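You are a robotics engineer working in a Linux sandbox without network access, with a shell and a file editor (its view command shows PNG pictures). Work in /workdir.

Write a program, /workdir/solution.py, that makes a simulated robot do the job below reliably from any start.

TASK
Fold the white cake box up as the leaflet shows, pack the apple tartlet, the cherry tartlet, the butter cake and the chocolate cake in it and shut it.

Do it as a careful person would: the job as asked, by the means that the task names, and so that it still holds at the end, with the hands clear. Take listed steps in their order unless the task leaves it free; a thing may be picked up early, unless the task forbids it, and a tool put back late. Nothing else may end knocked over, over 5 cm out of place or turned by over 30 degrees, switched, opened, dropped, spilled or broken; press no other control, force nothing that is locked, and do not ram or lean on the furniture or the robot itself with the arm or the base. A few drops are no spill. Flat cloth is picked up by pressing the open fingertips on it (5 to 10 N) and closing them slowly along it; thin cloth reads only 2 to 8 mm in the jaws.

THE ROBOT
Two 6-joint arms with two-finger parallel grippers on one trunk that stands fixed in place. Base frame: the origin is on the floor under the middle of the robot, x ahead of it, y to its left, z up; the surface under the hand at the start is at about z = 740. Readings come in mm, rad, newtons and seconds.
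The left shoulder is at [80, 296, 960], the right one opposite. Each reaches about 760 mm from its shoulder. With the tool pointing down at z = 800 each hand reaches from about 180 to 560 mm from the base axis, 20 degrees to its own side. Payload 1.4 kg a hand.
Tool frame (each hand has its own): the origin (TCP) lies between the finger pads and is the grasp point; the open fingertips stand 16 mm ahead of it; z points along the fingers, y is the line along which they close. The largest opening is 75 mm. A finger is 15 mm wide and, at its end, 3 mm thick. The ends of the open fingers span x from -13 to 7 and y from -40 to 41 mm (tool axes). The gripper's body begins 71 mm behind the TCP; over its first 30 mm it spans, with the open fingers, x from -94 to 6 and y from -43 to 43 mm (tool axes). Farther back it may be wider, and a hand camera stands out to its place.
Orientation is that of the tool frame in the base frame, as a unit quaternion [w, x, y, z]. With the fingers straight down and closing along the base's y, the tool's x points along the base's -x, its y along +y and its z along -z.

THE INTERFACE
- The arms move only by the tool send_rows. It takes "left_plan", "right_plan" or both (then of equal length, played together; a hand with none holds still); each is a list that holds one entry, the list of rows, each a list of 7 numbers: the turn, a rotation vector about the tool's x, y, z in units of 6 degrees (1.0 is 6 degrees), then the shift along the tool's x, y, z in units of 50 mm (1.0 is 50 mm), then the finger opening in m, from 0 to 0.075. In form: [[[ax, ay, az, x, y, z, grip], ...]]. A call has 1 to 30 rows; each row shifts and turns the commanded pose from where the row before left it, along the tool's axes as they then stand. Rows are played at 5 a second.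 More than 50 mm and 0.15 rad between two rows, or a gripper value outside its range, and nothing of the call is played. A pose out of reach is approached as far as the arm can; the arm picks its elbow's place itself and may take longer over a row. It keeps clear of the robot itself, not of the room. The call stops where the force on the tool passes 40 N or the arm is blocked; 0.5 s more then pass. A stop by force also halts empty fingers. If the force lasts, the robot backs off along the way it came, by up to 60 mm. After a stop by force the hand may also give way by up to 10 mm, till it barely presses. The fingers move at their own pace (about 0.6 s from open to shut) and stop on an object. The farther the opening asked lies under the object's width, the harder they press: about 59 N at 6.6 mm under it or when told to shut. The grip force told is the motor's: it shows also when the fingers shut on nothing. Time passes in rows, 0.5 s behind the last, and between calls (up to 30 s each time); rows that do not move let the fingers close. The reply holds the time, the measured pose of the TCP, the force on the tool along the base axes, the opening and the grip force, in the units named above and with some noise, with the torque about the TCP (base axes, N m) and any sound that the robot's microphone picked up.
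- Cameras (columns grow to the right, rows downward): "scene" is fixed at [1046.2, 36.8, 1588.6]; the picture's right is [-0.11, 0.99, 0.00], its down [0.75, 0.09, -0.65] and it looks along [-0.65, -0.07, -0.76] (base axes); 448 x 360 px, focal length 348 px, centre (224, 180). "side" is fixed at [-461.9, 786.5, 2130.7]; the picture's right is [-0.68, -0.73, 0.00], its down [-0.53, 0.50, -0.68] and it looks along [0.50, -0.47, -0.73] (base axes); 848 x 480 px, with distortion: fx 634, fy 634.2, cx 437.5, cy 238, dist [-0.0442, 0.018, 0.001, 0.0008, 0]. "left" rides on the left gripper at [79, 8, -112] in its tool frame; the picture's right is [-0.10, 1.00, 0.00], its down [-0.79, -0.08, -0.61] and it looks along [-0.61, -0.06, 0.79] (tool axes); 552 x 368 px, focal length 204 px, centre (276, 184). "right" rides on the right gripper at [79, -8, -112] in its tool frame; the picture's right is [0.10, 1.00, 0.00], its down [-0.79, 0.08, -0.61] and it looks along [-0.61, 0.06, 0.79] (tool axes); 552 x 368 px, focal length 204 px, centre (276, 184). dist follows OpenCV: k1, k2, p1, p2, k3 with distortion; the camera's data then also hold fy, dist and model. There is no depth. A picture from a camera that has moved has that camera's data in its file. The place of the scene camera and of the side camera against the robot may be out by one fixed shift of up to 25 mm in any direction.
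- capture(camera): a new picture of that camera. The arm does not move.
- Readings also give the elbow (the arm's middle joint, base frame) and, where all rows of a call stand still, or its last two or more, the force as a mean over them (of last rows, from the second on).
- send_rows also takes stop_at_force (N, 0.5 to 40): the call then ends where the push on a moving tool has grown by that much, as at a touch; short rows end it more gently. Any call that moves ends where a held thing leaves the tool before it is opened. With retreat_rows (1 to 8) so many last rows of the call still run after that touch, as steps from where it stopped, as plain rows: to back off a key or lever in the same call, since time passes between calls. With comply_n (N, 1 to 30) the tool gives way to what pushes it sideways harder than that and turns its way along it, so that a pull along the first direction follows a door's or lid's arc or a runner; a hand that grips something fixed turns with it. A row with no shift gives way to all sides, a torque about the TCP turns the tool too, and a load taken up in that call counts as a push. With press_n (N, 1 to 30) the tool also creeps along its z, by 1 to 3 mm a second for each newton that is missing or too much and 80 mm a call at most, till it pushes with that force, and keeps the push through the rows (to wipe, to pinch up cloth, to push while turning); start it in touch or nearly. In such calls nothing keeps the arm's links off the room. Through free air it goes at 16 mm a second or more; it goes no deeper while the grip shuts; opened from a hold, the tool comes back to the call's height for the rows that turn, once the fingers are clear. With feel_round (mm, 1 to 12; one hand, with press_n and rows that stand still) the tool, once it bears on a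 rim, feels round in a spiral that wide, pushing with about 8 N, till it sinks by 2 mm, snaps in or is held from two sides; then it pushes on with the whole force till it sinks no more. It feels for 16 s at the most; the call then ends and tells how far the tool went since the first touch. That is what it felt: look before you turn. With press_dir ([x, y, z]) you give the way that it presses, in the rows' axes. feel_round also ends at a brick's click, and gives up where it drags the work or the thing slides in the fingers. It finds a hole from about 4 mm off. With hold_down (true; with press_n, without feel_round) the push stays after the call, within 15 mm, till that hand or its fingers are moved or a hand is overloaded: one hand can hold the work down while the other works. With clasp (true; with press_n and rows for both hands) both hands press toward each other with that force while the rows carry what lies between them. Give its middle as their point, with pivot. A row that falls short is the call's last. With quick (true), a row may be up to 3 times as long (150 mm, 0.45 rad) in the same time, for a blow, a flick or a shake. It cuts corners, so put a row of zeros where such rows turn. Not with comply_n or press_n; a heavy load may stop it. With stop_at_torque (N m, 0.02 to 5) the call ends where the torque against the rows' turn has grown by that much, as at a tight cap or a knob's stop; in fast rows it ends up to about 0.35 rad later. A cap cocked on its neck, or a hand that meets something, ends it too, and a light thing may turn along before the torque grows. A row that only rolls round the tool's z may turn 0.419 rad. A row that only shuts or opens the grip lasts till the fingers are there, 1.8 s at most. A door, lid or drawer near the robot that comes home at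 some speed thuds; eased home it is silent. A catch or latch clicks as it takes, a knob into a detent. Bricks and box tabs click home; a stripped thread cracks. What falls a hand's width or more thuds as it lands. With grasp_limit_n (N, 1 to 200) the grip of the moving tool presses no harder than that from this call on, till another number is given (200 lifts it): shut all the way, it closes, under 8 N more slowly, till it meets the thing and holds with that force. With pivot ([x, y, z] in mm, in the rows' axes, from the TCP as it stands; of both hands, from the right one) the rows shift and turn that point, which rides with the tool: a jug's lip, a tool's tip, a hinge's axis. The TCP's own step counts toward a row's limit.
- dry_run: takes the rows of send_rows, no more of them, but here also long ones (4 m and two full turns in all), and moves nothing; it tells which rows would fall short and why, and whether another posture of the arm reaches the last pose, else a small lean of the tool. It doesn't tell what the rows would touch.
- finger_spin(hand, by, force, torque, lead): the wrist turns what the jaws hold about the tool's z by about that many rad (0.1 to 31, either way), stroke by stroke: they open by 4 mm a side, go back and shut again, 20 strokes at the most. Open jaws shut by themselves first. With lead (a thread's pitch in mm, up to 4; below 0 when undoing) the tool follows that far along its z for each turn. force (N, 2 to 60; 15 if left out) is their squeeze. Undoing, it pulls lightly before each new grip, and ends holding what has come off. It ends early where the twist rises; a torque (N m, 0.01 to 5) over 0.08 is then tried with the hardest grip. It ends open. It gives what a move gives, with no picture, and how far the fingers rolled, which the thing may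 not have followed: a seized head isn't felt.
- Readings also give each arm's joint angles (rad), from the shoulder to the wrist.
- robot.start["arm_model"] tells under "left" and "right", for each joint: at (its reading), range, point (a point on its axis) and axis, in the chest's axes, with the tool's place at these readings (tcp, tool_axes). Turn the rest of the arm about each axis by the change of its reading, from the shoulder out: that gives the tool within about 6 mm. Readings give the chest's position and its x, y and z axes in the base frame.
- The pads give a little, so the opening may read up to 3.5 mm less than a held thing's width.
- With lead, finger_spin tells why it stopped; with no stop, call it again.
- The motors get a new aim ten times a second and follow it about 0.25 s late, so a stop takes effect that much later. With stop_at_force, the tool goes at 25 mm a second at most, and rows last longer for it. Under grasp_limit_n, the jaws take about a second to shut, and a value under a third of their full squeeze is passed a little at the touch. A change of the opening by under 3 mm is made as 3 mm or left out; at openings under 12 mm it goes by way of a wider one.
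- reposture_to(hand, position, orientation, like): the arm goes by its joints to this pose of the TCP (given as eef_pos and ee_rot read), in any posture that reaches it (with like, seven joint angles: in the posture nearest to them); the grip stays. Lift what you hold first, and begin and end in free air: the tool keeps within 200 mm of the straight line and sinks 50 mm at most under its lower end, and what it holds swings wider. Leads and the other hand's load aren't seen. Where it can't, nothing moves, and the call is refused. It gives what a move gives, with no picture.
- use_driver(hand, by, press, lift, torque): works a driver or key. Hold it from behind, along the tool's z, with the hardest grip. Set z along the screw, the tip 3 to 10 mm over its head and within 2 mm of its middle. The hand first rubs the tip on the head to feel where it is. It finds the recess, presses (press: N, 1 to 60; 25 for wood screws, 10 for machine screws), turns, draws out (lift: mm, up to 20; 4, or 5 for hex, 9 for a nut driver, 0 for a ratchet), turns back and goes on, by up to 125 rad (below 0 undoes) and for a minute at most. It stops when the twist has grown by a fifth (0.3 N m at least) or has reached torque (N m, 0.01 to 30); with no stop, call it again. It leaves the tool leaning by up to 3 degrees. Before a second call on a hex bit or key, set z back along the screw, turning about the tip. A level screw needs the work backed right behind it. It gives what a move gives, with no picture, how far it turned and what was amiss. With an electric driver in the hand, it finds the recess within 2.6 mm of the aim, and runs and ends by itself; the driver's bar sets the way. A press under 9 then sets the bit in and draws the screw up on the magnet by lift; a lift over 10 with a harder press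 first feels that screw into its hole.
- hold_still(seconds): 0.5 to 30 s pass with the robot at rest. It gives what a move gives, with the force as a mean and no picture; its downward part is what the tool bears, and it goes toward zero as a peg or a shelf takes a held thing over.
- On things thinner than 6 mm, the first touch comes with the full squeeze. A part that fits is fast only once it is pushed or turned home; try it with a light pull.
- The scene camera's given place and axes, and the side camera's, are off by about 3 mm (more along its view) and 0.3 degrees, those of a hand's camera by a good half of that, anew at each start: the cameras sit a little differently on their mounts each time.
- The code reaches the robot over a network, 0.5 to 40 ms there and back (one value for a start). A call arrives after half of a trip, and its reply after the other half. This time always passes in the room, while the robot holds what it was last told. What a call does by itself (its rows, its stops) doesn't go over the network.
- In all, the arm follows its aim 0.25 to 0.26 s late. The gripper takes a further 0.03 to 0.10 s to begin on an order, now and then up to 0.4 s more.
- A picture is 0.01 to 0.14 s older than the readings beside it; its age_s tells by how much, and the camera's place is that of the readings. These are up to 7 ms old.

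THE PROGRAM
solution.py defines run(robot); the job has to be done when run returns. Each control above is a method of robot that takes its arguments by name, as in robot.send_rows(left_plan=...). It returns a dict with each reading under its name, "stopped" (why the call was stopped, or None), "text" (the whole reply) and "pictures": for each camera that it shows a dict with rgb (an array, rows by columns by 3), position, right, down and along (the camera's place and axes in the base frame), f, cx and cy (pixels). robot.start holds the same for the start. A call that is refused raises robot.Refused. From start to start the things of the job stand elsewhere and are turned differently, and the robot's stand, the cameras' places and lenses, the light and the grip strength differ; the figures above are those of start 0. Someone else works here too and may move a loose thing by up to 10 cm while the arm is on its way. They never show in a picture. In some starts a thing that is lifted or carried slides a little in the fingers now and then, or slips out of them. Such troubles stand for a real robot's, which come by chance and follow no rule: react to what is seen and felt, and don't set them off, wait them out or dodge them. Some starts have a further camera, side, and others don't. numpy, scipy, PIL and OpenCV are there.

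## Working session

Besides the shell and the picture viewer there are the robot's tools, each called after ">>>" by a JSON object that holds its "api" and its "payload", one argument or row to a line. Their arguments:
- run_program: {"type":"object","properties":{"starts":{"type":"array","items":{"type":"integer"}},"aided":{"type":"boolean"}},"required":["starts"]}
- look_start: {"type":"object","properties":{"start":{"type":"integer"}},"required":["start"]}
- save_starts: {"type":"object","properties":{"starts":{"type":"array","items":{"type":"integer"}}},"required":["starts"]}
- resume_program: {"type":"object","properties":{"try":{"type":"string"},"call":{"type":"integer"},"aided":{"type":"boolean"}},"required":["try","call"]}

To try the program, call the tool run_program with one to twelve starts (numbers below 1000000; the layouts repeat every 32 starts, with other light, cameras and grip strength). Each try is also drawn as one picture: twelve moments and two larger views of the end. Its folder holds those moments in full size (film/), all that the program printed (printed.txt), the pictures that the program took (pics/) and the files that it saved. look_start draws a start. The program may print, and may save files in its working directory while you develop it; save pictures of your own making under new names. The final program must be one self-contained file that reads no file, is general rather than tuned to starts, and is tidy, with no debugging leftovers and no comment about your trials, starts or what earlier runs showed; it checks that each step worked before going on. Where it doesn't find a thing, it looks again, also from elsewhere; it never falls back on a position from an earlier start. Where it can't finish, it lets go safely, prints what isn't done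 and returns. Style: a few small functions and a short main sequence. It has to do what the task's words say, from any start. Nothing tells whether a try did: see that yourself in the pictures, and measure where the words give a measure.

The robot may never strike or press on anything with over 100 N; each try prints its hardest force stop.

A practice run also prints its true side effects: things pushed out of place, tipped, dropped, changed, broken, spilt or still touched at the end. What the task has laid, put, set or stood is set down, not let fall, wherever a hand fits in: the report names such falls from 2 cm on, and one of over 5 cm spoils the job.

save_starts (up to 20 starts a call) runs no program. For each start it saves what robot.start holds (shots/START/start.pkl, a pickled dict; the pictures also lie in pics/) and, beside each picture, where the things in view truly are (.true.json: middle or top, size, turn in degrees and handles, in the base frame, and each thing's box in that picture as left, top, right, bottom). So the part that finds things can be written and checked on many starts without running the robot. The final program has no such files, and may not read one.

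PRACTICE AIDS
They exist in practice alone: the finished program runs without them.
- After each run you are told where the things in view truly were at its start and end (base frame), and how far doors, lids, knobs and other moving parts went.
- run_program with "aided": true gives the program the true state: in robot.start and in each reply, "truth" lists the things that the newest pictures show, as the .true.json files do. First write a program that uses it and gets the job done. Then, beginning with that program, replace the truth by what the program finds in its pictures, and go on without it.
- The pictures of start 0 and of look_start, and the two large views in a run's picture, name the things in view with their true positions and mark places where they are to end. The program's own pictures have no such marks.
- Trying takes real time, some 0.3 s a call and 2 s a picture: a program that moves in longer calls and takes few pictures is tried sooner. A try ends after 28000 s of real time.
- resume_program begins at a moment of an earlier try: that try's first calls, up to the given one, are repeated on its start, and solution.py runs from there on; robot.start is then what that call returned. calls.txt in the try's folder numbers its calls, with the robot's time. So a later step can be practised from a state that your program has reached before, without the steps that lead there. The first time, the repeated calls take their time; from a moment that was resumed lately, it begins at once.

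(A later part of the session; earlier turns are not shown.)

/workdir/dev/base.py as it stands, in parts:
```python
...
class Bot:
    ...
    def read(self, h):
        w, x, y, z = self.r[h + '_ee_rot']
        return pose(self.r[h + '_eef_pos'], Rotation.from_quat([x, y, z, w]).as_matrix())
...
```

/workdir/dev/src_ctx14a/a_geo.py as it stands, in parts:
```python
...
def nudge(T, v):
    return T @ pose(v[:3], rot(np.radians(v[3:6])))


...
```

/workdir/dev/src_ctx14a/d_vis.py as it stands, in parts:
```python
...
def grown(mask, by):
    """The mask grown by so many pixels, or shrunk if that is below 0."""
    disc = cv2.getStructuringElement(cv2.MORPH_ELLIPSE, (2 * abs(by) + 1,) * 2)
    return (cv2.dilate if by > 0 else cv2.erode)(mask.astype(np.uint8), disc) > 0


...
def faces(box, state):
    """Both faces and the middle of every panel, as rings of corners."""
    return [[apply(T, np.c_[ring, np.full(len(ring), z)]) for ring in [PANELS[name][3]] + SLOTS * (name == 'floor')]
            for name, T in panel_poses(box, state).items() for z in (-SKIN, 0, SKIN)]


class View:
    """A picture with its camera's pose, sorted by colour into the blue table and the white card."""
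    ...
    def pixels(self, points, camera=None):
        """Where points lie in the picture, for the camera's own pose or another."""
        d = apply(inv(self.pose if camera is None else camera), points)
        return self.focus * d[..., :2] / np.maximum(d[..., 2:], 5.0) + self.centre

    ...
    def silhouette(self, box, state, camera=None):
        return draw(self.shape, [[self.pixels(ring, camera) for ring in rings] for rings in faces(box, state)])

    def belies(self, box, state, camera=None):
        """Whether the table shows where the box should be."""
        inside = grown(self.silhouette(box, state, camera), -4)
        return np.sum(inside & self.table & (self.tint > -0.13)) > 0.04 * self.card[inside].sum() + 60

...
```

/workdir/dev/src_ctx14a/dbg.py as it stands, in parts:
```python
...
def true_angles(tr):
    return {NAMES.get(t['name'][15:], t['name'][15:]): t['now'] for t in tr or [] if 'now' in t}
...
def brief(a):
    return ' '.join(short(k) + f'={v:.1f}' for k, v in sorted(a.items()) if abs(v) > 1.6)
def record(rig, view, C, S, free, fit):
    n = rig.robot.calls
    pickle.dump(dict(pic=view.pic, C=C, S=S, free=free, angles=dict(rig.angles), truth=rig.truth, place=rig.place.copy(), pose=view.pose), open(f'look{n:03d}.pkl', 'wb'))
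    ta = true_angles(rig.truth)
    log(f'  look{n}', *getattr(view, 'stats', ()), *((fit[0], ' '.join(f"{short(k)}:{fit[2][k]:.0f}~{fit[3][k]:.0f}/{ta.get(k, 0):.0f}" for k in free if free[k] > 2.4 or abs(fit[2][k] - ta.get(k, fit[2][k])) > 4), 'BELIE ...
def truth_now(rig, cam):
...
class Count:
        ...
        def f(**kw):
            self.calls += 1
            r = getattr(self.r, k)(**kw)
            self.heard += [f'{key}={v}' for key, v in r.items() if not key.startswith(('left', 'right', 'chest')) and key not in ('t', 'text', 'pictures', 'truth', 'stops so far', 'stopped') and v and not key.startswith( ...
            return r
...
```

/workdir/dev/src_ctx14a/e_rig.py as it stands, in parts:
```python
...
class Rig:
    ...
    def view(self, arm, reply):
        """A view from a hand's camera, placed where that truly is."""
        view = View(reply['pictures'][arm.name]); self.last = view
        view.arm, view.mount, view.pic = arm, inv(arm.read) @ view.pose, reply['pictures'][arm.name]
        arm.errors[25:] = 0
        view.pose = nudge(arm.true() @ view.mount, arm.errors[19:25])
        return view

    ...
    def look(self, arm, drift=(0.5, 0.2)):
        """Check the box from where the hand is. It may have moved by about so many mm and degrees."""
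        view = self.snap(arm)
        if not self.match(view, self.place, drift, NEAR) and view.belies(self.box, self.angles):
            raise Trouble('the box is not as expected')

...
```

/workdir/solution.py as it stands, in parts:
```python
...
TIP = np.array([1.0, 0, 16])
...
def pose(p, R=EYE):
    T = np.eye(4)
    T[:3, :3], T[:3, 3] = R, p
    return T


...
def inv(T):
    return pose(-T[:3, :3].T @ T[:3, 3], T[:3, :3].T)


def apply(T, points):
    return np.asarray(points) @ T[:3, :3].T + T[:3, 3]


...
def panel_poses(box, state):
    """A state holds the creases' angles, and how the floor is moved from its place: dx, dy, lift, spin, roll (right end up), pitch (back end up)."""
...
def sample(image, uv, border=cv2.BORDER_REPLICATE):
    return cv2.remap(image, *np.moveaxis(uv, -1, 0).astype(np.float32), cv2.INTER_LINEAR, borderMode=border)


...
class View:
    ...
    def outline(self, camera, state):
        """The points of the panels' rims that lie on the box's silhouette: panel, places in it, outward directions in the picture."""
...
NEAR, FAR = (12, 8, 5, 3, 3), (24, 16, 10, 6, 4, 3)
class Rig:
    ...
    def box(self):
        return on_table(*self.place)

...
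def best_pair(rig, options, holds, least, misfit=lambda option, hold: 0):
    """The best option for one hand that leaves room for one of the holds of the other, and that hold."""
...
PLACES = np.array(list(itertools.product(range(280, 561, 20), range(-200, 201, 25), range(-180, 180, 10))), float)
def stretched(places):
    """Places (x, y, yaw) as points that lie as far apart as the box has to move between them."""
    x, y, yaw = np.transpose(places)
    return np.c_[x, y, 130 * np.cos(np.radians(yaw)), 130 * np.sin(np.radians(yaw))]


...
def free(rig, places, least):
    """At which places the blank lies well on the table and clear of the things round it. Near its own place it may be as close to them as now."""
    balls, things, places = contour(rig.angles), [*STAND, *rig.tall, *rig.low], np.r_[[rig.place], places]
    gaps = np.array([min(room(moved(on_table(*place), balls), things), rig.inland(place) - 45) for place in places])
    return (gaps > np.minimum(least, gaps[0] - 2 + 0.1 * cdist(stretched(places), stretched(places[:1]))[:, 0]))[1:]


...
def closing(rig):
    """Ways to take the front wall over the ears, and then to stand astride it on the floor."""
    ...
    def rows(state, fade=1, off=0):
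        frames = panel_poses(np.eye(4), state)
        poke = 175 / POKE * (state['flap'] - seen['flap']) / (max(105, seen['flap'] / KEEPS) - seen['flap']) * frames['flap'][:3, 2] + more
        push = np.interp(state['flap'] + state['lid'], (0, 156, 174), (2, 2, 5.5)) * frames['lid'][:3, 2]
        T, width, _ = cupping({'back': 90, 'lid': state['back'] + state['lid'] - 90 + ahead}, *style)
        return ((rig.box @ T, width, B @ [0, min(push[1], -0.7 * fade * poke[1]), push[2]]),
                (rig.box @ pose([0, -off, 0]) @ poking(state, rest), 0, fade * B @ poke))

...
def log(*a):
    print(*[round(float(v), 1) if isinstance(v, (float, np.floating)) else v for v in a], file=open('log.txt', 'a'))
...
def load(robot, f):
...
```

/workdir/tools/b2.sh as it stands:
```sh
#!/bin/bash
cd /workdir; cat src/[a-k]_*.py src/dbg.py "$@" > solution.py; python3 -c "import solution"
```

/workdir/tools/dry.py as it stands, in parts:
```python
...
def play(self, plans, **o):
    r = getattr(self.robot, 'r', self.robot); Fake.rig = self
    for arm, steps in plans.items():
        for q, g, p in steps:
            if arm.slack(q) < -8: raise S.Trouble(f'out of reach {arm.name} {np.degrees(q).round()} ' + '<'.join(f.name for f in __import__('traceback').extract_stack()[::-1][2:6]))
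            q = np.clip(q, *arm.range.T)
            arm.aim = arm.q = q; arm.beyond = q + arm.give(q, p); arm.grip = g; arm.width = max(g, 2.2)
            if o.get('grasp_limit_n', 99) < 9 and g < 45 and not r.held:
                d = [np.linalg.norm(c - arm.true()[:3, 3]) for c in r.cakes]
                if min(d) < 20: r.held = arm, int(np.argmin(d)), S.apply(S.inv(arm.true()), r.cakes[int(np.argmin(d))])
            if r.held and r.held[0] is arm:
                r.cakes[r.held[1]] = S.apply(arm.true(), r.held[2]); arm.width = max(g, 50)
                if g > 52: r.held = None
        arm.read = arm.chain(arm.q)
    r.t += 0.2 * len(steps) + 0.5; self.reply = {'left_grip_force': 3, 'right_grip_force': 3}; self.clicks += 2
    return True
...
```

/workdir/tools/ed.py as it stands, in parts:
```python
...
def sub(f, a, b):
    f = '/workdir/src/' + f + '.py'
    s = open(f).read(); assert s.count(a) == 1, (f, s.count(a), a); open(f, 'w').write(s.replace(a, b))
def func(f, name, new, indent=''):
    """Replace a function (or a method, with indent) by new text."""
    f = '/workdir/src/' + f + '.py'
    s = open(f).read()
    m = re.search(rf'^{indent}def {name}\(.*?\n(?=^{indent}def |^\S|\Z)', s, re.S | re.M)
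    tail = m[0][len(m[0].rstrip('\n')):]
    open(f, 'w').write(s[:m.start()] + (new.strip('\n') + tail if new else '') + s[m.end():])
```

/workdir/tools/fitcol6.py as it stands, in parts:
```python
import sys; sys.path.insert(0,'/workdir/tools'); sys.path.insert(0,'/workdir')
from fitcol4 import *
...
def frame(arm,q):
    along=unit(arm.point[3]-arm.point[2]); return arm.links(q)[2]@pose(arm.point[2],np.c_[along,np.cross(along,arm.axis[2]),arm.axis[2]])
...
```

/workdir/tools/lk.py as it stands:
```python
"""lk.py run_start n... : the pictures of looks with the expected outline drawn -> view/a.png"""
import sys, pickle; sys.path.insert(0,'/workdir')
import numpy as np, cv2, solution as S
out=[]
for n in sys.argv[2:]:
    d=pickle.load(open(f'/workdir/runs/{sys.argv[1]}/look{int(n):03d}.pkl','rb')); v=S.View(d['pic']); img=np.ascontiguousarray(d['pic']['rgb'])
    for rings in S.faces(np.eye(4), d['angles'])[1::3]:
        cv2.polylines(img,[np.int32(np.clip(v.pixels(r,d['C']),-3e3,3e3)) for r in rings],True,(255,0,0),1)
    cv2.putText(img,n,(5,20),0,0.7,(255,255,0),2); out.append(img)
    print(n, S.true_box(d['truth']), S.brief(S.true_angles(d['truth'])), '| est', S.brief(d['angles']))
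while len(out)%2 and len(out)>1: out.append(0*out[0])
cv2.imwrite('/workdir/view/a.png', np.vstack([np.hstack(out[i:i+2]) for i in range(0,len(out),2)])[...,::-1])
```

View /workdir/view/a.png

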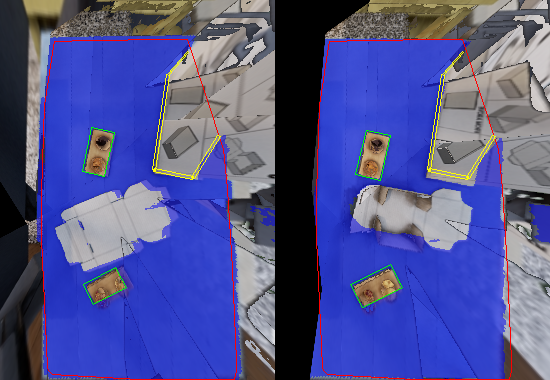

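```bash
cd /workdir && cat > /tmp/t.py <<'E'
import sys; sys.path.insert(0,'/workdir'); sys.path.insert(0,'/workdir/tools')
from solution import *
from why import terms
rig = load(None, '058_start416/270')
spots = list(itertools.product((-40, -20, 0, 20, 40), (20, 42)))
holds = functools.partial(pressing, rig, spots, 17)
misfit = lambda *pair: abs(np.subtract(*(apply(way[2][-1][0], TIP) for way in pair)) @ rig.box[:3, :3] @ X) / 6
p0 = rig.place.copy()
places = np.r_[[rig.place], PLACES[free(rig, PLACES, 12)]]
points = stretched(places)
far, before = dijkstra(KDTree(points).sparse_distance_matrix(KDTree(points), 42), indices=0, return_predecessors=True)
print(len(places), np.isfinite(far).sum()); R = places[np.isfinite(far)]; print(R.min(0), R.max(0))
for place in [p0, (400,-30,-35),(420,40,-50),(400,30,-145), (400,0,-25)]+list(R[::max(1,len(R)//25)]):
    rig.place = np.array(place, float)
    print(rig.place, [bool(best_pair(rig, closing(rig), holds, least, misfit)) for least in (-3, 0, 2)], np.isfinite(far[np.argmin(cdist(points, stretched([place]))[:,0])]))
E
python3 /tmp/t.py
```

```text
754 418
[ 280.   25. -130.] [560. 200. -20.]
[481.3  76.2 -79.9] [False, False, False] True
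[400. -30. -35.] [False, False, False] True
[420.  40. -50.] [False, False, False] True
[ 400.   30. -145.] [True, True, True] True
[400.   0. -25.] [False, False, False] True
[481.3  76.2 -79.9] [False, False, False] True
[ 280.  175. -100.] [False, False, False] True
[ 300.  150. -100.] [False, False, False] True
[320. 100. -70.] [False, False, False] True
[ 340.   75. -100.] [False, False, False] True
[ 340.  175. -120.] [False, False, False] True
[360. 100. -80.] [False, False, False] True
[ 360.  200. -120.] [False, False, False] True
[380. 125. -70.] [False, False, False] True
[400.  75. -90.] [False, False, False] True
[ 400.  150. -100.] [False, False, False] True
[ 420.  100. -100.] [False, False, False] True
[420. 150. -70.] [False, False, False] True
[440. 100. -80.] [False, False, False] True
[ 440.  175. -100.] [False, False, False] True
[ 460.  150. -110.] [False, False, False] True
[480. 100. -80.] [False, False, False] True
[480. 175. -90.] [False, False, False] True
[ 500.  150. -110.] [False, False, False] True
[500. 200. -70.] [False, False, False] True
[ 520.  150. -100.] [False, False, False] True
[520. 200. -60.] [False, False, False] True
[540. 125. -50.] [False, False, False] True
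[540. 175. -50.] [False, False, False] True
[560. 100. -40.] [False, False, False] True
[560. 150. -50.] [False, False, False] True
[560. 200. -40.] [False, False, False] True
```

```bash
cd /workdir && cat > /tmp/t.py <<'E'
import sys; sys.path.insert(0,'/workdir'); sys.path.insert(0,'/workdir/tools')
from solution import *
from why import terms
import time
rig = load(None, '058_start416/270')
spots = list(itertools.product((-40, -20, 0, 20, 40), (20, 42)))
holds = functools.partial(pressing, rig, spots, 17)
misfit = lambda *pair: abs(np.subtract(*(apply(way[2][-1][0], TIP) for way in pair)) @ rig.box[:3, :3] @ X) / 6
p0 = rig.place.copy()
places = np.r_[[rig.place], PLACES[free(rig, PLACES, 12)]]
points = stretched(places)
far, before = dijkstra(KDTree(points).sparse_distance_matrix(KDTree(points), 42), indices=0, return_predecessors=True)
R = places[np.isfinite(far)]
t=time.time()
for place in R:
    rig.place = np.array(place, float)
    ok = [least for least in (-8,) if best_pair(rig, closing(rig), holds, least, misfit)]
    if ok:
        ok += [least for least in (-5,-3, 0, 2) if best_pair(rig, closing(rig), holds, least, misfit)]
        print(rig.place, ok)
print(time.time()-t)
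E
python3 /tmp/t.py | tail -40; python3 tools/dry.py -v 0 | grep -E "plan|ok" | head -40
```

```text
[ 420.  125. -110.] [-8, -5, -3]
[ 420.  150. -110.] [-8, -5]
[ 420.  175. -110.] [-8, -5]
[ 420.  200. -110.] [-8]
[ 440.  150. -110.] [-8, -5, -3]
[ 440.  175. -110.] [-8, -5]
[ 440.  200. -110.] [-8, -5]
[ 460.  175. -110.] [-8, -5, -3]
195.1041224002838
0: ok sim 1167s cpu 16s moves 8
    plan pry up the right side ('left', 3.0) ('right', np.float64(5.0)) @0
    plan pry up the left side ('right', 0.0) ('left', np.float64(0.0)) @0
    plan bend the right side ('right', 5.8) ('left', np.float64(1.0)) @1
    plan bend the left side ('left', 3.0) ('right', np.float64(4.0)) @1
    plan move [ 377.  157. -110.] [380.  50. -80.] @3
    plan fold the right front ear ('right', 8.8) ('left', np.float64(0.0)) @4
    plan move [380.  50. -80.] [380.  75. -90.] @6
    plan fold the right back ear ('right', 3.8) ('left', np.float64(1.8)) @7
    plan fold the left front ear ('left', 6.2) ('right', np.float64(1.0)) @7
    plan move [380.  75. -90.] [380.  50. -80.] @8
    plan fold the left back ear ('left', 1.2) ('right', np.float64(1.8)) @9
    plan move [380.  50. -80.] [480.  75. -80.] @10
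    plan tip the box forward ('left', 0.0) ('right', np.float64(5.9)) @10
    plan press the tabs home ('left', 0.0) @10
    plan move [480.  75. -80.] [340.  50. -80.] @11
    plan pry up the right wing ('left', 1.0) ('right', np.float64(5.8)) @11
    plan pry up the left wing ('right', 8.5) ('left', np.float64(0.0)) @12
    plan bend the right wing ('right', 8.5) ('left', np.float64(6.9)) @12
    plan bend the left wing ('left', 2.0) ('right', np.float64(6.4)) @12
    plan move [340.  50. -80.] [420.  75. -40.] @14
    plan move [420.  75. -40.] [440.  50. -30.] @14
    plan fold the flap ('left', 0.0) ('right', 0.0) @14
    plan pack the cakes @15
    plan pack left [441. 354. 766.] [-35.  31.  21.] lean 0 @15
    plan pack left [365. 395. 766.] [ 35. -28.  21.] lean 0 @15
    plan pack left [ 371. -107.  766.] [35. 31. 21.] lean 10 @15
    plan pack right [ 389. -191.  766.] [-35. -28.  21.] lean 10 @15
    plan move [440.  50. -30.] [460.  50.   0.] @16
    plan shut the lid ('left', 0.0) ('right', 2.5) @16
```

```bash
cd /workdir && grep -n SAVED runs/058_start494/log.txt | tr '\n' ' '; echo; tools/V 058_start494 238 319 230 | head -60
```

```text
14:SAVED 029 at call 29 25:SAVED 049 at call 49 36:SAVED 066 at call 66 48:SAVED 084 at call 84 64:SAVED 110 at call 110 85:SAVED 144 at call 144 94:SAVED 164 at call 164 103:SAVED 185 at call 185 112:SAVED 203 at call 203 126:SAVED 233 at call 233 141:SAVED 264 at call 264 158:SAVED 296 at call 296 170:SAVED 319 at call 319 184:SAVED 344 at call 344 197:SAVED 367 at call 367 212:SAVED 392 at call 392 225:SAVED 416 at call 416 
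```

```bash
cd /workdir && tools/V 058_start494 185 319 230 | cut -c1-230
```

```text
plan fold the left front ear ('left', (8.8)) ('right', (1.0))
 look188 133 135 212 [1.1 0.4 0.1 -0 0.2 -0.1] ls:89~1/83 
 look191 121 132 226 [2.8 -0.9 -0.1 0.2 0 0.1] ls:89~1/83 
 194 pinched off [-2.2 0.7 -0.1] [0.5 -0.2 -0.2] F [-0.2 -1.2 1.3] w 1.9 56.9 | [396 34 742 -92 0.] lfe=46.4 ls=87.7 rbe=89.0 rs=84.5
 196 bent off [-1.5 -3.1 -1.3] [-0.6 -0.5 -0.5] F [-0.7 -0.5 -0.1] w 2.1 57.2 | [394 32 742 -90 0.] lfe=149.0 ls=86.9 rbe=89.0 rfe=91.0 rs=84.5
 202 folded off [-1.2 -2.8 -1 ] [0 -0.2 -0.4] F [-1.1 -0.9 0 ] w 34.0 0.0 | [394 32 742 -91 0.] lfe=87.8 ls=83.3 rbe=89.0 rs=84.5
 look203 184 217 307 [4.4 -1.7 0.4 0.1 -0.6 0.8] ls:89~2/83 
STEP tuck left back ear 480.8
plan move [400 23 -92.] [400 25 -80.]
 look207 113 143 294 [-2.4 1 2.3 -0.1 0.1 0.1] 
 210 pinched off [0.2 -0.4 2.1] [0 -0.3 0.2] F [-0.8 -0.5 1.1] w 2.1 57.4 | [394 34 741 -90 0.] lbe=-3.0 lfe=87.7 ls=88.9 rbe=89.0 rfe=91.0 rs=84.4
 look213 104 148 300 [-4.4 1 2.5 -0 0 0.5] ls:89~1/83 
 214 moved off [-1.2 -3 0.6] [-0.1 -0.2 -0.4] F [0.7 1 -1.1] w 34.0 0.0 | [395 35 742 -78 0.] lbe=-3.0 lfe=87.7 ls=83.4 rbe=88.9 rfe=91.0 rs=84.4
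plan fold the left back ear ('left', (3.7)) ('right', (1.0))
 look217 164 183 239 [1.7 0.8 1.7 -0 0.1 -0.2] 
 look221 114 118 210 [2.5 -1.8 -1.4 0.1 0.4 -0.2] ls:87~1/83 
 224 pinched off [-2 -1.6 1.1] [-0.4 -0.1 0.2] F [-0.8 -2.6 0.1] w 2.1 57.1 | [394 36 742 -78 0.] lbe=7.2 lfe=87.7 ls=86.8 rfe=91.0
 226 bent off [-0.9 3.4 1.8] [1.2 -0 -0.3] F [1.9 1.7 -1.2] w 1.9 56.4 | [394 36 742 -78 0.] lbe=152.0 lfe=87.7 ls=87.2 rbe=88.9 rfe=91.0 rs=84.4
 232 folded off [-2.2 -1.4 0.9] [0.2 0.4 0.1] F [0 0 -0.8] w 34.0 0.1 | [394 36 742 -78 0.] lbe=89.5 lfe=87.7 ls=83.6 rbe=88.9 rfe=91.0 rs=84.4
 look233 230 253 365 [-0.2 1.1 1.5 0 -0.3 0.6] ls:90~2/84 
STEP tip_forward front 544.5
plan move [400 28 -80.] [480 50 -80.]
 look236 92 136 336 none
 239 pinched off [-1.4 -0.3 -0.8] [-0.2 -0.1 0.1] F [0.5 0.9 2.7] w 2.1 57.2 | [393 39 741 -78 0.] lbe=89.5 lfe=87.7 ls=89.8 rbe=88.9 rfe=90.9 rs=84.2
 look242 102 135 280 [-3.1 1.7 2.3 -0 0.3 -0.1] 
 243 moved off [-0.8 -0.7 -0.2] [-0.3 0 -0.3] F [1.4 2.2 -0.9] w 34.0 0.0 | [472 59 742 -79 0.] lbe=89.5 lfe=87.7 ls=83.6 rbe=88.9 rfe=90.9 rs=84.2
plan tip the box forward ('right', (0.0)) ('left', (6.0))
 look246 148 183 306 [0.5 -1.4 -2.1 -0.3 0.1 0.1] 
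 look249 123 151 263 [3.4 1.2 -0.3 0 -0.1 0.3] 
 252 pinched off [-1.2 -1.4 -1.3] [0.2 -0.6 0.2] F [1.1 -0.7 0.5] w 2.1 57.2 | [471 59 742 -79 0.] lbe=89.5 lfe=87.7 ls=83.5 rbe=88.9 rfe=90.9 rs=86.2
 254 tipped off [-2.8 0.2 2.4] [0.6 -0.2 0.5] F [-0.5 2.2 -3.3] w 2.1 57.1 | [450 57 796 -78 46.] fro=45.7 lfe=86.9 ls=83.4 rbe=88.9 rfe=90.4 rs=85.0
 261 down off [-1.5 -1.7 -4.9] [-0.2 -0.1 -0.4] F [-1.8 1.8 -0.8] w 34.0 0.0 | [470 61 742 -78 0.] fro=23.0 lfe=86.9 ls=83.4 rbe=88.9 rfe=90.4 rs=84.6
 inspect right 38.1
 look264 185 199 306 [-2.7 2 0.5 -0.1 -0.4 0.3] fro:24~1/23 
STEP close_front tabs 607.6
plan move [472 49 -80.] [400 100 -40.]
 look266 138 177 274 [2.7 0.6 0.2 0.1 0.3 -0 ] ls:88~1/83 
 269 pinched off [-0.3 -0.5 -1.8] [-0.1 -0.2 0 ] F [0.8 -1.3 -0.6] w 1.9 57.4 | [470 60 742 -78 0.] fro=23.0 lbe=89.5 lfe=86.9 rbe=88.9 rfe=90.4 rs=85.6
 look272 102 112 250 [5.2 -0.7 -1.8 0.1 0.2 -0 ] ls:88~1/83 
 273 moved off [-2.4 -0.9 -5.9] [-0.5 -0.2 0.2] F [0.8 2.3 -1 ] w 34.0 0.1 | [398 109 742 -38 0.] fro=22.3 lbe=89.4 lfe=86.8 ls=83.4 rbe=88.9 rfe=90.4 rs=84.6
plan roll the front wall over ('right', 7.5) ('left', (1.0))
 look277 91 99 253 [-0.7 1.1 0.7 -0.2 0.3 -0.1] ls:88~1/83 
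 look280 100 115 184 [2.1 0.3 -0.7 -0.1 -0.1 0.3] ls:88~1/83 BELIED
TROUBLE the box is not as expected
 look286 168 191 263 [-3.2 1 3.2 0.1 0.1 -0 ] ls:88~1/83 fro:29~2/22 top:0~8/1 inn:0~8/0 
 look288 147 156 162 [1.3 -2.1 -2.7 0.2 -0.4 0.3] ls:88~1/83 fro:27~1/22 top:-3~5/0 inn:-0~6/0 
 look292 246 273 343 [-3 -0.9 0.4 -0 0.3 -0.4] ls:88~1/83 fro:25~2/22 top:-3~6/1 inn:1~6/0 
 look294 186 190 242 [-2 -0.1 0 -0.1 -0.2 0.1] ls:88~1/83 top:-3~6/0 inn:1~6/0 
survey [402.3 99.8 -40.5] [398 109 742 -38 0.] low 2 tall 3
STEP close_front tabs 691.6
plan roll the front wall over ('right', 7.5) ('left', (1.0))
 look298 91 96 258 [0.1 -1.3 -1.2 -0.1 0.3 0 ] ls:88~1/83 top:-6~4/1 inn:-1~6/0 
 look301 101 111 185 [2.2 1.1 0.8 -0.1 -0 0.2] ls:88~1/83 top:-4~3/1 inn:5~3/0 BELIED
TROUBLE the box is not as expected
 look308 157 180 273 [0.2 0.3 0.9 0.1 -0 -0 ] fro:26~3/22 top:-6~6/1 inn:-0~7/0 
 look310 151 156 160 [0.5 -2.3 -2.3 0.1 -0.5 0.3] fro:24~1/22 top:-2~5/0 inn:3~5/0 
 look314 211 231 373 [-1.1 -0.1 1.4 -0.2 0.3 -0.2] fro:23~2/22 top:-2~6/1 inn:4~6/0 
 look316 169 178 252 [-0.8 -0.5 -0.9 -0.1 0 -0 ] top:-2~6/0 inn:4~6/0 
survey [402.4 100.7 -40.6] [398 110 742 -39 0.] low 2 tall 3
STEP close_front tabs 745.5
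```

```bash
cd /workdir && python3 tools/lk.py 058_start494 280 236 && cp view/a.png view/b.png; tools/V 058_start663 071 119 230 | cut -c1-230; tools/V 058_start663 238 307 230 | cut -c1-230
```

```text
280 [398. 109. 741. -38.   0.] fro=22.3 lbe=89.4 lfe=86.8 ls=83.4 rbe=88.9 rfe=90.4 rs=84.5 | est fro=23.9 lbe=89.3 lfe=90.0 ls=87.7 rbe=89.0 rfe=92.2 rs=84.9
236 [394.  36. 742. -78.   0.] lbe=89.5 lfe=87.7 ls=83.6 rbe=88.9 rfe=91.0 rs=84.4 | est lbe=89.1 lfe=90.0 ls=89.5 rbe=89.1 rfe=92.4 rs=84.0
```

View /workdir/view/b.png

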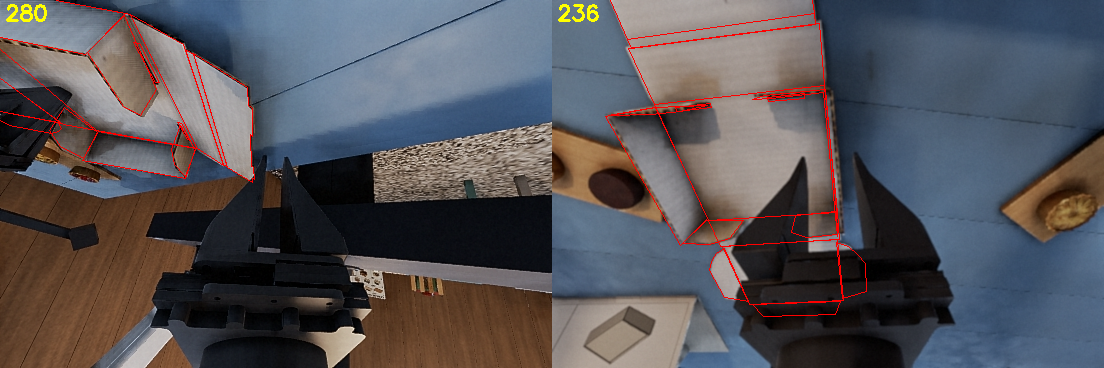

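```bash
cd /workdir && cat > tools/bel.py <<'E'
"""bel.py run_start n...: pixels that belie the fitted box -> view/a.png"""
import sys, pickle; sys.path.insert(0,'/workdir')
import numpy as np, cv2, solution as S
out=[]
for a in sys.argv[1:]:
    if 'start' in a: run = a; continue
    d=pickle.load(open(f'/workdir/runs/{run}/look{int(a):03d}.pkl','rb')); v=S.View(d['pic']); img=np.ascontiguousarray(d['pic']['rgb'])
    fit = v.fit(d['C'], d['S'], d['angles'], d['free'], S.NEAR); C, ang = (S.nudge(d['C'], fit[0]), fit[2]) if fit else (d['C'], d['angles'])
    inside = S.grown(v.silhouette(np.eye(4), ang, C), -4); bad = inside & v.table & (v.tint > -0.13)
    print(a, v.stats, bad.sum(), v.card[inside].sum(), inside.sum(), np.median(v.rgb[bad], 0), np.median(v.rgb[v.table], 0), np.median(v.tint[bad]), S.brief(S.true_angles(d['truth'])), '| est', S.brief(ang))
    for rings in S.faces(np.eye(4), ang)[1::3]:
        cv2.polylines(img,[np.int32(np.clip(v.pixels(r,C),-3e3,3e3)) for r in rings],True,(255,0,0),1)
    img[bad] = 0, 255, 0
    cv2.putText(img,a,(5,20),0,0.7,(255,255,0),2); out.append(img)
while len(out)%2 and len(out)>1: out.append(0*out[0])
cv2.imwrite('/workdir/view/a.png', np.vstack([np.hstack(out[i:i+2]) for i in range(0,len(out),2)])[...,::-1])
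E
grep -B3 "not as expected" runs/058_start663/log.txt | cut -c1-150 | head -24; grep -B2 "not as expected" runs/058_start527/log.txt | cut -c1-150
```

```text
SAVED 098 at call 98
plan bend the left side ('left', 4.8) ('right', np.float64(2.7))
  look103 239 247 314 [-2.4 -0.6  1.7  0.1 -0.1 -0. ] rs:88~1/84 BELIED
TROUBLE the box is not as expected
--
SAVED 119 at call 119
plan bend the left side ('left', 4.8) ('right', np.float64(2.7))
  look122 226 232 298 [-2.2  0.5  2.4  0.1 -0.1  0. ] rs:88~1/84 ls:9~1/11 lbe:2~1/0 BELIED
TROUBLE the box is not as expected
--
SAVED 138 at call 138
plan bend the left side ('left', 4.8) ('right', np.float64(2.7))
  look141 224 234 298 [-1.6  0.1  1.9  0.2 -0.   0.1] rs:89~1/84 ls:9~1/11 lfe:-0~3/0 lbe:2~1/0 BELIED
TROUBLE the box is not as expected
--
plan tip the box forward ('left', np.float64(0.0)) ('right', np.float64(4.6))
  look266 173 174 203 [ 2.3 -0.1  2.1  0.   0.1 -0.2]  
  look269 36 40 162 [0.4 1.1 1.7 0.  0.1 0.1]  BELIED
TROUBLE the box is not as expected
--
plan tip the box forward ('left', np.float64(0.0)) ('right', np.float64(4.5))
  look287 164 165 198 [ 1.  -0.1  0.6 -0.1  0.  -0.1]  
  look291 36 42 159 [-0.4  1.   1.5  0.1  0.2  0. ]  BELIED
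TROUBLE the box is not as expected
  look153 138 143 258 [ 0.3 -0.   1.2 -0.  -0.  -0. ] rs:13~2/84 rfe:-1~3/-6 rbe:-43~4/-6 
  look156 88 100 319 [ 0.7 -0.2  1.1  0.1 -0.1 -0.1] rs:13~2/84 rfe:-1~3/-6 rbe:-43~4/-6 BELIED
TROUBLE the box is not as expected
--
 609 lifted off [-1.   1.2  0.5] [-0.   0.1  0.2] F [-0.5 -0.6 -1.1] w 44.0 4.4 oF [-0.1  0.1 -0.4] | [419.  14. 741. -22.   0.] fla=61.6 fro=89.4 inn
  look611 25 30 240 none
TROUBLE the box is not as expected
```

```bash
cd /workdir && python3 tools/bel.py 058_start494 280 058_start663 103 269 058_start527 611
```

```text
280 (np.int64(100), np.int64(115), 184) 985 20095 30979 [104.3 116.5 131.9] [105.3 127.  151.4] -0.12208216 fro=22.3 lbe=89.4 lfe=86.8 ls=83.4 rbe=88.9 rfe=90.4 rs=84.5 | est fro=22.9 lbe=89.3 lfe=90.0 ls=87.7 rbe=89.0 rfe=92.2 rs=85.0
103 (np.int64(239), np.int64(247), 314) 10137 41690 57403 [103.7 110.2 129. ] [ 98.7 111.1 133. ] -0.10928096 ls=10.9 rbe=-4.9 rfe=-4.9 rs=83.6 | est ls=9.7 rbe=-5.2 rfe=-5.1 rs=87.8
269 (np.int64(36), np.int64(40), 162) 18162 16200 39604 [ 85.8  90.8 106.7] [ 95.6 103.  121.4] -0.06877008 lbe=91.6 lfe=91.9 ls=85.3 rfe=88.4 rs=83.9 | est lbe=92.0 lfe=92.0 ls=84.6 rbe=93.8 rfe=88.5 rs=86.2
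611 (np.int64(25), np.int64(30), 240) 1672 30082 72983 [65.7 80.5 96.6] [ 75.5  94.3 108.5] 0.014114037 bac=40.2 fro=89.4 inn=89.2 lbe=89.1 rbe=91.3 rfe=89.6 rs=91.6 rw=97.9 top=89.9 | est bac=39.6 fla=63.0 fro=89.8 inn=90.0 lbe=88.9 lfe=89.1 ls=93.6 lw=110.4 rbe=93.2 rfe=86.6 rs=83.4 rw=95.7 tab=2.0 top=89.6
```

View /workdir/view/a.png

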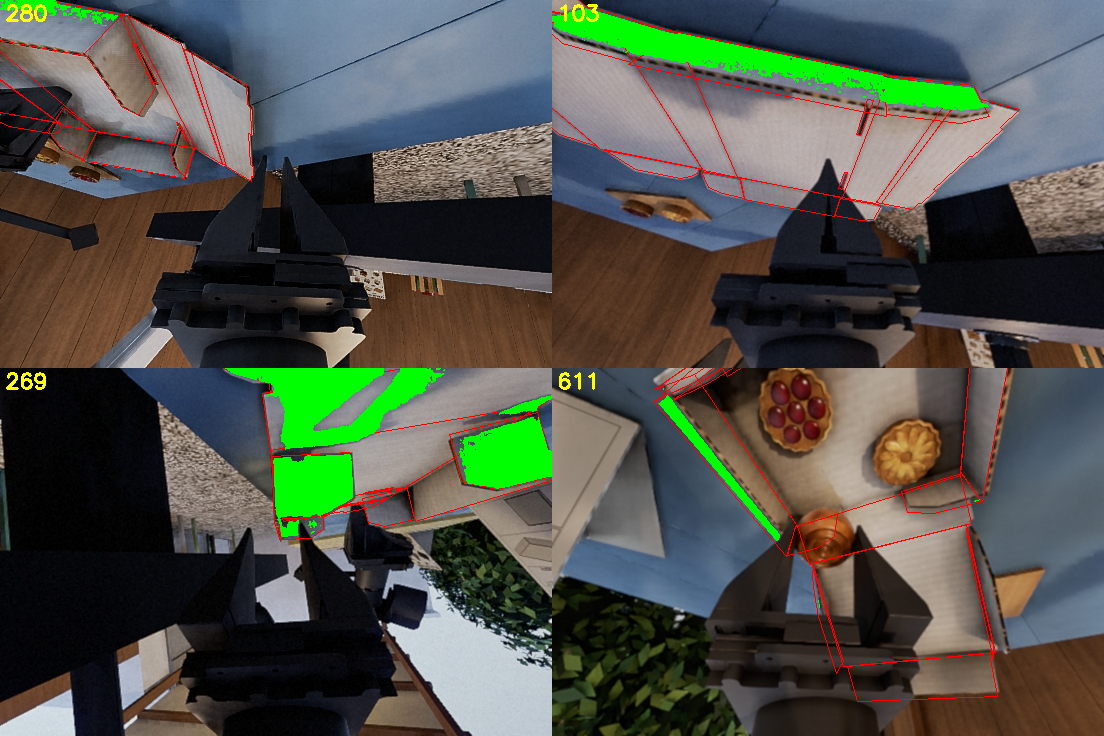

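```bash
cd /workdir && cat > tools/beleval.py <<'E'
"""False alarms and misses of belies on saved looks"""
import os; os.environ['OMP_NUM_THREADS'] = os.environ['OPENBLAS_NUM_THREADS'] = '1'
import sys, pickle, glob; sys.path.insert(0,'/workdir')
import numpy as np, cv2, solution as S
from solution import *
cv2.setNumThreads(0)
from multiprocessing import Pool
def old(v, C, state):
    inside = grown(v.silhouette(np.eye(4), state, C), -4)
    return np.sum(inside & v.table & (v.tint > -0.13)) > 0.04 * v.card[inside].sum() + 60
def new(v, C, state):
    pts = v.outline(C, state)
    if not pts: return 0, 0, 0, 0
    poses = panel_poses(inv(C), state)
    uv = v.pixels(np.vstack([apply(poses[n], P) for n, P, _ in pts]), np.eye(4)); out = np.vstack([p[2] for p in pts])
    res = []
    for a, b in ((-7, 5), (-12, 6)):
        rgb = sample(v.rgb, uv[:, None] + out[:, None] * np.arange(a, b + 1)[:, None])
        tab = sample(np.float32(v.table), uv[:, None] + out[:, None] * np.arange(a, b + 1)[:, None])
        res += [int(np.sum((tab.min(1) > 0.5) & (np.ptp(np.log(rgb + 8), axis=1).max(1) < t))) for t in (0.12, 0.2)]
    return (*res, len(uv))
def one(f):
    d = pickle.load(open(f, 'rb')); v = View(d['pic']); rng = np.random.default_rng(hash(f) % 1000)
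    ta = true_angles(d['truth']); rows = []
    for shift in (0, rng.uniform(15, 100)):
        a = rng.uniform(0, 6.28); C = pose([shift * np.cos(a), shift * np.sin(a), 0]) @ d['C']
        v.stats = 0, 0, 0
        fit = v.fit(C, d['S'], d['angles'], d['free'], NEAR if shift or np.sqrt(d['S'][0, 0]) < 6 else FAR)
        C2, ang = (nudge(C, fit[0]), fit[2]) if fit else (C, d['angles'])
        err = max([abs(ang.get(k, 0) - a) for k, a in ta.items()], default=0)
        rows.append((f, shift, bool(fit), err, np.linalg.norm((C2 - d['C'])[:3, 3]), old(v, C2, ang), new(v, C2, ang), v.stats))
    return rows
if __name__ == '__main__':
    fs = [f for r in sys.argv[1:] for f in sorted(glob.glob(f'/workdir/runs/{r}_start*/look*.pkl'))]
    with Pool(2) as p: rows = [r for rs in p.map(one, fs, 20) for r in rs]
    pickle.dump(rows, open('/tmp/bel.pkl', 'wb')); print(len(rows))
E
time python3 tools/beleval.py 058 057
```

```text
4494
real	2m55.500s
user	5m37.956s
sys	0m4.437s
```

```bash
cd /workdir && cat > /tmp/t.py <<'E'
import pickle, numpy as np
rows = pickle.load(open('/tmp/bel.pkl', 'rb'))
good = [r for r in rows if r[1] == 0 and r[3] < 12 and r[4] < 40]
wrong = [r for r in rows if r[1] == 0 and r[3] >= 25]
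moved = [r for r in rows if r[1] > 0 and r[3] < 25 and r[4] > 14]
print(len(good), len(wrong), len(moved), 'moved fitted', np.mean([r[2] for r in moved]))
def rate(f): return [round(100 * np.mean([f(r) for r in g if r[2] == ft]), 1) for g in (good, wrong, moved) for ft in (True, False)]
print('n', [sum(r[2] == ft for r in g) for g in (good, wrong, moved) for ft in (True, False)])
print('old', rate(lambda r: r[5]))
for k in range(4):
    for a, b in ((4, 0), (8, 0), (5, .03), (8, .04), (12, .06)):
        print(k, a, b, *rate(lambda r: r[6][k] > a + b * r[6][-1]), '| and old', *rate(lambda r: r[5] and r[6][k] > a + b * r[6][-1]))
E
python3 /tmp/t.py 2>&1 | sed 's/np.float64//g'
```

```text
1946 106 1908 moved fitted 0.17138364779874213
n [1899, 47, 101, 5, 327, 1581]
old [(0.9), (4.3), (3.0), (20.0), (42.2), (79.9)]
0 4 0 0.3 6.4 5.0 20.0 59.9 87.3 | and old 0.0 4.3 2.0 20.0 39.4 77.2
0 8 0 0.1 6.4 4.0 20.0 52.9 82.0 | and old 0.0 4.3 2.0 20.0 37.3 74.6
0 5 0.03 0.1 6.4 2.0 20.0 47.1 78.6 | and old 0.0 4.3 2.0 20.0 35.2 72.5
0 8 0.04 0.0 4.3 2.0 20.0 40.7 72.5 | and old 0.0 4.3 2.0 20.0 33.3 68.2
0 12 0.06 0.0 2.1 2.0 0.0 30.9 63.4 | and old 0.0 2.1 2.0 0.0 27.5 60.8
1 4 0 0.6 6.4 5.9 20.0 64.5 90.4 | and old 0.1 4.3 2.0 20.0 41.0 78.4
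1 8 0 0.2 6.4 5.0 20.0 58.4 87.1 | and old 0.0 4.3 2.0 20.0 39.4 77.2
1 5 0.03 0.1 6.4 4.0 20.0 52.6 83.8 | and old 0.0 4.3 2.0 20.0 38.2 76.0
1 8 0.04 0.0 6.4 3.0 20.0 46.2 78.0 | and old 0.0 4.3 2.0 20.0 35.2 72.0
1 12 0.06 0.0 4.3 2.0 20.0 37.3 70.1 | and old 0.0 4.3 2.0 20.0 31.5 66.1
2 4 0 0.2 4.3 3.0 0.0 49.2 78.2 | and old 0.0 4.3 2.0 0.0 36.4 72.8
2 8 0 0.1 2.1 2.0 0.0 41.3 71.7 | and old 0.0 2.1 2.0 0.0 33.6 68.4
2 5 0.03 0.1 2.1 2.0 0.0 34.6 67.0 | and old 0.0 2.1 2.0 0.0 30.3 64.8
2 8 0.04 0.0 2.1 1.0 0.0 28.4 59.6 | and old 0.0 2.1 1.0 0.0 26.6 58.5
2 12 0.06 0.0 2.1 0.0 0.0 21.4 48.1 | and old 0.0 2.1 0.0 0.0 20.5 48.0
3 4 0 0.2 4.3 5.0 20.0 54.1 84.0 | and old 0.0 4.3 2.0 20.0 38.2 76.7
3 8 0 0.1 4.3 3.0 20.0 48.3 78.4 | and old 0.0 4.3 2.0 20.0 36.1 73.5
3 5 0.03 0.1 4.3 3.0 20.0 41.6 74.6 | and old 0.0 4.3 2.0 20.0 33.6 70.8
3 8 0.04 0.0 2.1 2.0 20.0 36.1 68.4 | and old 0.0 2.1 2.0 20.0 31.2 66.0
3 12 0.06 0.0 2.1 2.0 0.0 27.8 58.2 | and old 0.0 2.1 2.0 0.0 26.0 57.3
```

```bash
cd /workdir && python3 - <<'E'
import sys; sys.path.insert(0,'/workdir/tools')
from ed import *
func('d_vis', 'belies', '''    def belies(self, camera, state):
        """Whether the bare table runs on unbroken across the box's outline, for a camera at that pose in the box's frame."""
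        poses, bare = panel_poses(inv(camera), state), 0
        for name, P, out in self.outline(camera, state):
            across = self.pixels(apply(poses[name], P), np.eye(4))[:, None] + out[:, None] * np.arange(-7, 6)[:, None]
            even = np.ptp(np.log(sample(self.rgb, across) + 8), axis=1).max(1) < 0.2
            bare += np.sum(even & (sample(np.float32(self.table), across).min(1) > 0.5))
        return bare > 9
''', 4)
sub('e_rig', "view.belies(inv(nudge(C, fit[0])), fit[2], np.eye(4))", "view.belies(nudge(C, fit[0]), fit[2])")
sub('e_rig', "and view.belies(self.box, self.angles):", "and view.belies(inv(self.box) @ view.pose, self.angles) and self.tries < 4:")
s = open('src/dbg.py').read().replace("view.belies(inv(nudge(C, fit[0])), fit[2], np.eye(4))", "view.belies(nudge(C, fit[0]), fit[2])"); open('src/dbg.py','w').write(s)
E
cat tools/ed.py; sed -n 80,130p tools/dry.py; grep -n -A9 "def belies" src/d_vis.py
```

```text
import re
def sub(f, a, b):
    f = '/workdir/src/' + f + '.py'
    s = open(f).read(); assert s.count(a) == 1, (f, s.count(a), a); open(f, 'w').write(s.replace(a, b))
def func(f, name, new, indent=''):
    """Replace a function (or a method, with indent) by new text."""
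    f = '/workdir/src/' + f + '.py'
    s = open(f).read()
    m = re.search(rf'^{indent}def {name}\(.*?\n(?=^{indent}def |^\S|\Z)', s, re.S | re.M)
    tail = m[0][len(m[0].rstrip('\n')):]
    open(f, 'w').write(s[:m.start()] + (new.strip('\n') + tail if new else '') + s[m.end():])
        class V: cakes = staticmethod(lambda p: [(1, -k, c + 9 * S.Z) for k, c in enumerate(r.cakes) if np.linalg.norm(c - p) < 100])
        rig.last = V
        return V
    S.Rig.snap = snap
S.peek = S.cheat = S.save = S.record = S.note_views = S.note_cake = S.true_cakes = lambda *a, **k: None
def one(n):
    out = []
    S.log = lambda *a: out.append(' '.join(str(round(float(v))) if isinstance(v, (float, np.floating)) else str(v) for v in a) + f' @{time.time() - t:.0f}') if str(a[0]).startswith(('plan', 'TROUBLE')) else None
    def withdraw(rig): raise S.Trouble(out[-1][8:] + ' after ' + ' '.join(([o for o in out if o.startswith('plan')] or ['-'])[-1].split('(')[0].split()[1:]) + f' at {rig.place.round()}')
    S.withdraw = withdraw
    r = Fake(n); t = time.time(); os.chdir('/tmp'); text = io.StringIO()
    try:
        with contextlib.redirect_stdout(text): S.run(r)
        end = text.getvalue().strip().replace('\n', ' / ') or 'ok'
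    except S.Trouble as e: end = 'TROUBLE ' + str(e)
    return f'{n}: {end} sim {r.t:.0f}s cpu {time.time() - t:.0f}s moves {sum(o.startswith("plan move [") for o in out)}' + (''.join('\n    ' + o for o in out) if V else '')
if __name__ == '__main__':
    ns = [int(a) for a in sys.argv[1:] if a[0] != '-'] or range(32)
    if '-p' in sys.argv:
        import cProfile, pstats, signal
        def stop(*a): raise S.Trouble('time')
        signal.signal(signal.SIGALRM, stop); signal.alarm(150)
        cProfile.run('print(one(ns[0]))', '/tmp/prof'); pstats.Stats('/tmp/prof').sort_stats('cumtime').print_stats(38); sys.exit()
    with Pool(2) as p:
        for line in p.imap(one, ns): print(line, flush=True)
67:    def belies(self, box, state, camera=None):
68-        """Whether the table shows where the box should be."""
69-        inside = grown(self.silhouette(box, state, camera), -4)
70-        return np.sum(inside & self.table & (self.tint > -0.13)) > 0.04 * self.card[inside].sum() + 60
71-
72-    def telling(self, box, state, loose, camera):
73-        """How well a picture from that pose would show the loose panels move."""
74-        shapes = ([self.silhouette(box, {**state, name: state.get(name, 0) + by}, camera) for by in (-4, 4)] for name in loose)
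75-        return np.mean([np.sqrt(np.sum(a != b)) for a, b in shapes])
76-Traceback (most recent call last):
  File "<stdin>", line 3, in <module>
  File "/workdir/tools/ed.py", line 10, in func
    tail = m[0][len(m[0].rstrip('\n')):]
           ~^^^
TypeError: 'NoneType' object is not subscriptable
```

```bash
cd /workdir && python3 - <<'E'
import sys; sys.path.insert(0,'/workdir/tools')
from ed import *
func('d_vis', 'belies', '''    def belies(self, camera, state):
        """Whether the bare table runs on unbroken across the box's outline, for a camera at that pose in the box's frame."""
        poses, bare = panel_poses(inv(camera), state), 0
        for name, P, out in self.outline(camera, state):
            across = self.pixels(apply(poses[name], P), np.eye(4))[:, None] + out[:, None] * np.arange(-7, 6)[:, None]
            even = np.ptp(np.log(sample(self.rgb, across) + 8), axis=1).max(1) < 0.2
            bare += np.sum(even & (sample(np.float32(self.table), across).min(1) > 0.5))
        return bare > 9
''', '    ')
sub('e_rig', "view.belies(inv(nudge(C, fit[0])), fit[2], np.eye(4))", "view.belies(nudge(C, fit[0]), fit[2])")
sub('e_rig', "and view.belies(self.box, self.angles):", "and view.belies(inv(self.box) @ view.pose, self.angles) and self.tries < 4:")
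s = open('src/dbg.py').read().replace("view.belies(inv(nudge(C, fit[0])), fit[2], np.eye(4))", "view.belies(nudge(C, fit[0]), fit[2])"); open('src/dbg.py','w').write(s)
s = open('tools/dry.py').read().replace("; self.clicks += 2", "; self.clicks += 2 * (o.get('grasp_limit_n') == 12)").replace("arm.width = max(g, 2.2)", "arm.width = max(g, 8 if sys._getframe(4).f_code.co_name == 'squeeze' else 2.2)"); open('tools/dry.py','w').write(s)
E
tools/b2.sh dev/main.py; (time python3 tools/dry.py) 2>&1 | tail -38 | cut -c1-150
```

```text
0: TROUBLE no good place for the box @166 after tip the box forward at [480.  75. -80.] sim 513s cpu 166s moves 4
1: ok sim 1134s cpu 19s moves 7
2: ok sim 1117s cpu 15s moves 6
3: ok sim 1149s cpu 20s moves 8
4: ok sim 1198s cpu 17s moves 10
5: ok sim 1150s cpu 16s moves 7
6: ok sim 1122s cpu 16s moves 6
7: ok sim 1153s cpu 15s moves 7
8: ok sim 1166s cpu 17s moves 8
9: ok sim 1132s cpu 19s moves 8
10: ok sim 1120s cpu 16s moves 6
11: ok sim 1185s cpu 24s moves 6
12: ok sim 1115s cpu 18s moves 7
13: ok sim 1120s cpu 13s moves 5
14: ok sim 1157s cpu 30s moves 7
15: ok sim 1205s cpu 22s moves 10
16: ok sim 1166s cpu 19s moves 8
17: ok sim 1153s cpu 20s moves 8
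18: ok sim 1192s cpu 17s moves 7
19: ok sim 1122s cpu 20s moves 6
20: ok sim 1116s cpu 16s moves 6
21: ok sim 1119s cpu 12s moves 5
22: ok sim 1168s cpu 22s moves 12
23: ok sim 1117s cpu 12s moves 5
24: ok sim 1159s cpu 16s moves 6
25: ok sim 1158s cpu 65s moves 7
26: ok sim 1084s cpu 11s moves 5
27: ok sim 1180s cpu 17s moves 8
28: ok sim 1154s cpu 15s moves 6
29: ok sim 1146s cpu 20s moves 7
30: ok sim 1144s cpu 16s moves 7
31: ok sim 1168s cpu 24s moves 7

real	6m29.643s
user	12m32.662s
sys	0m3.515s
```

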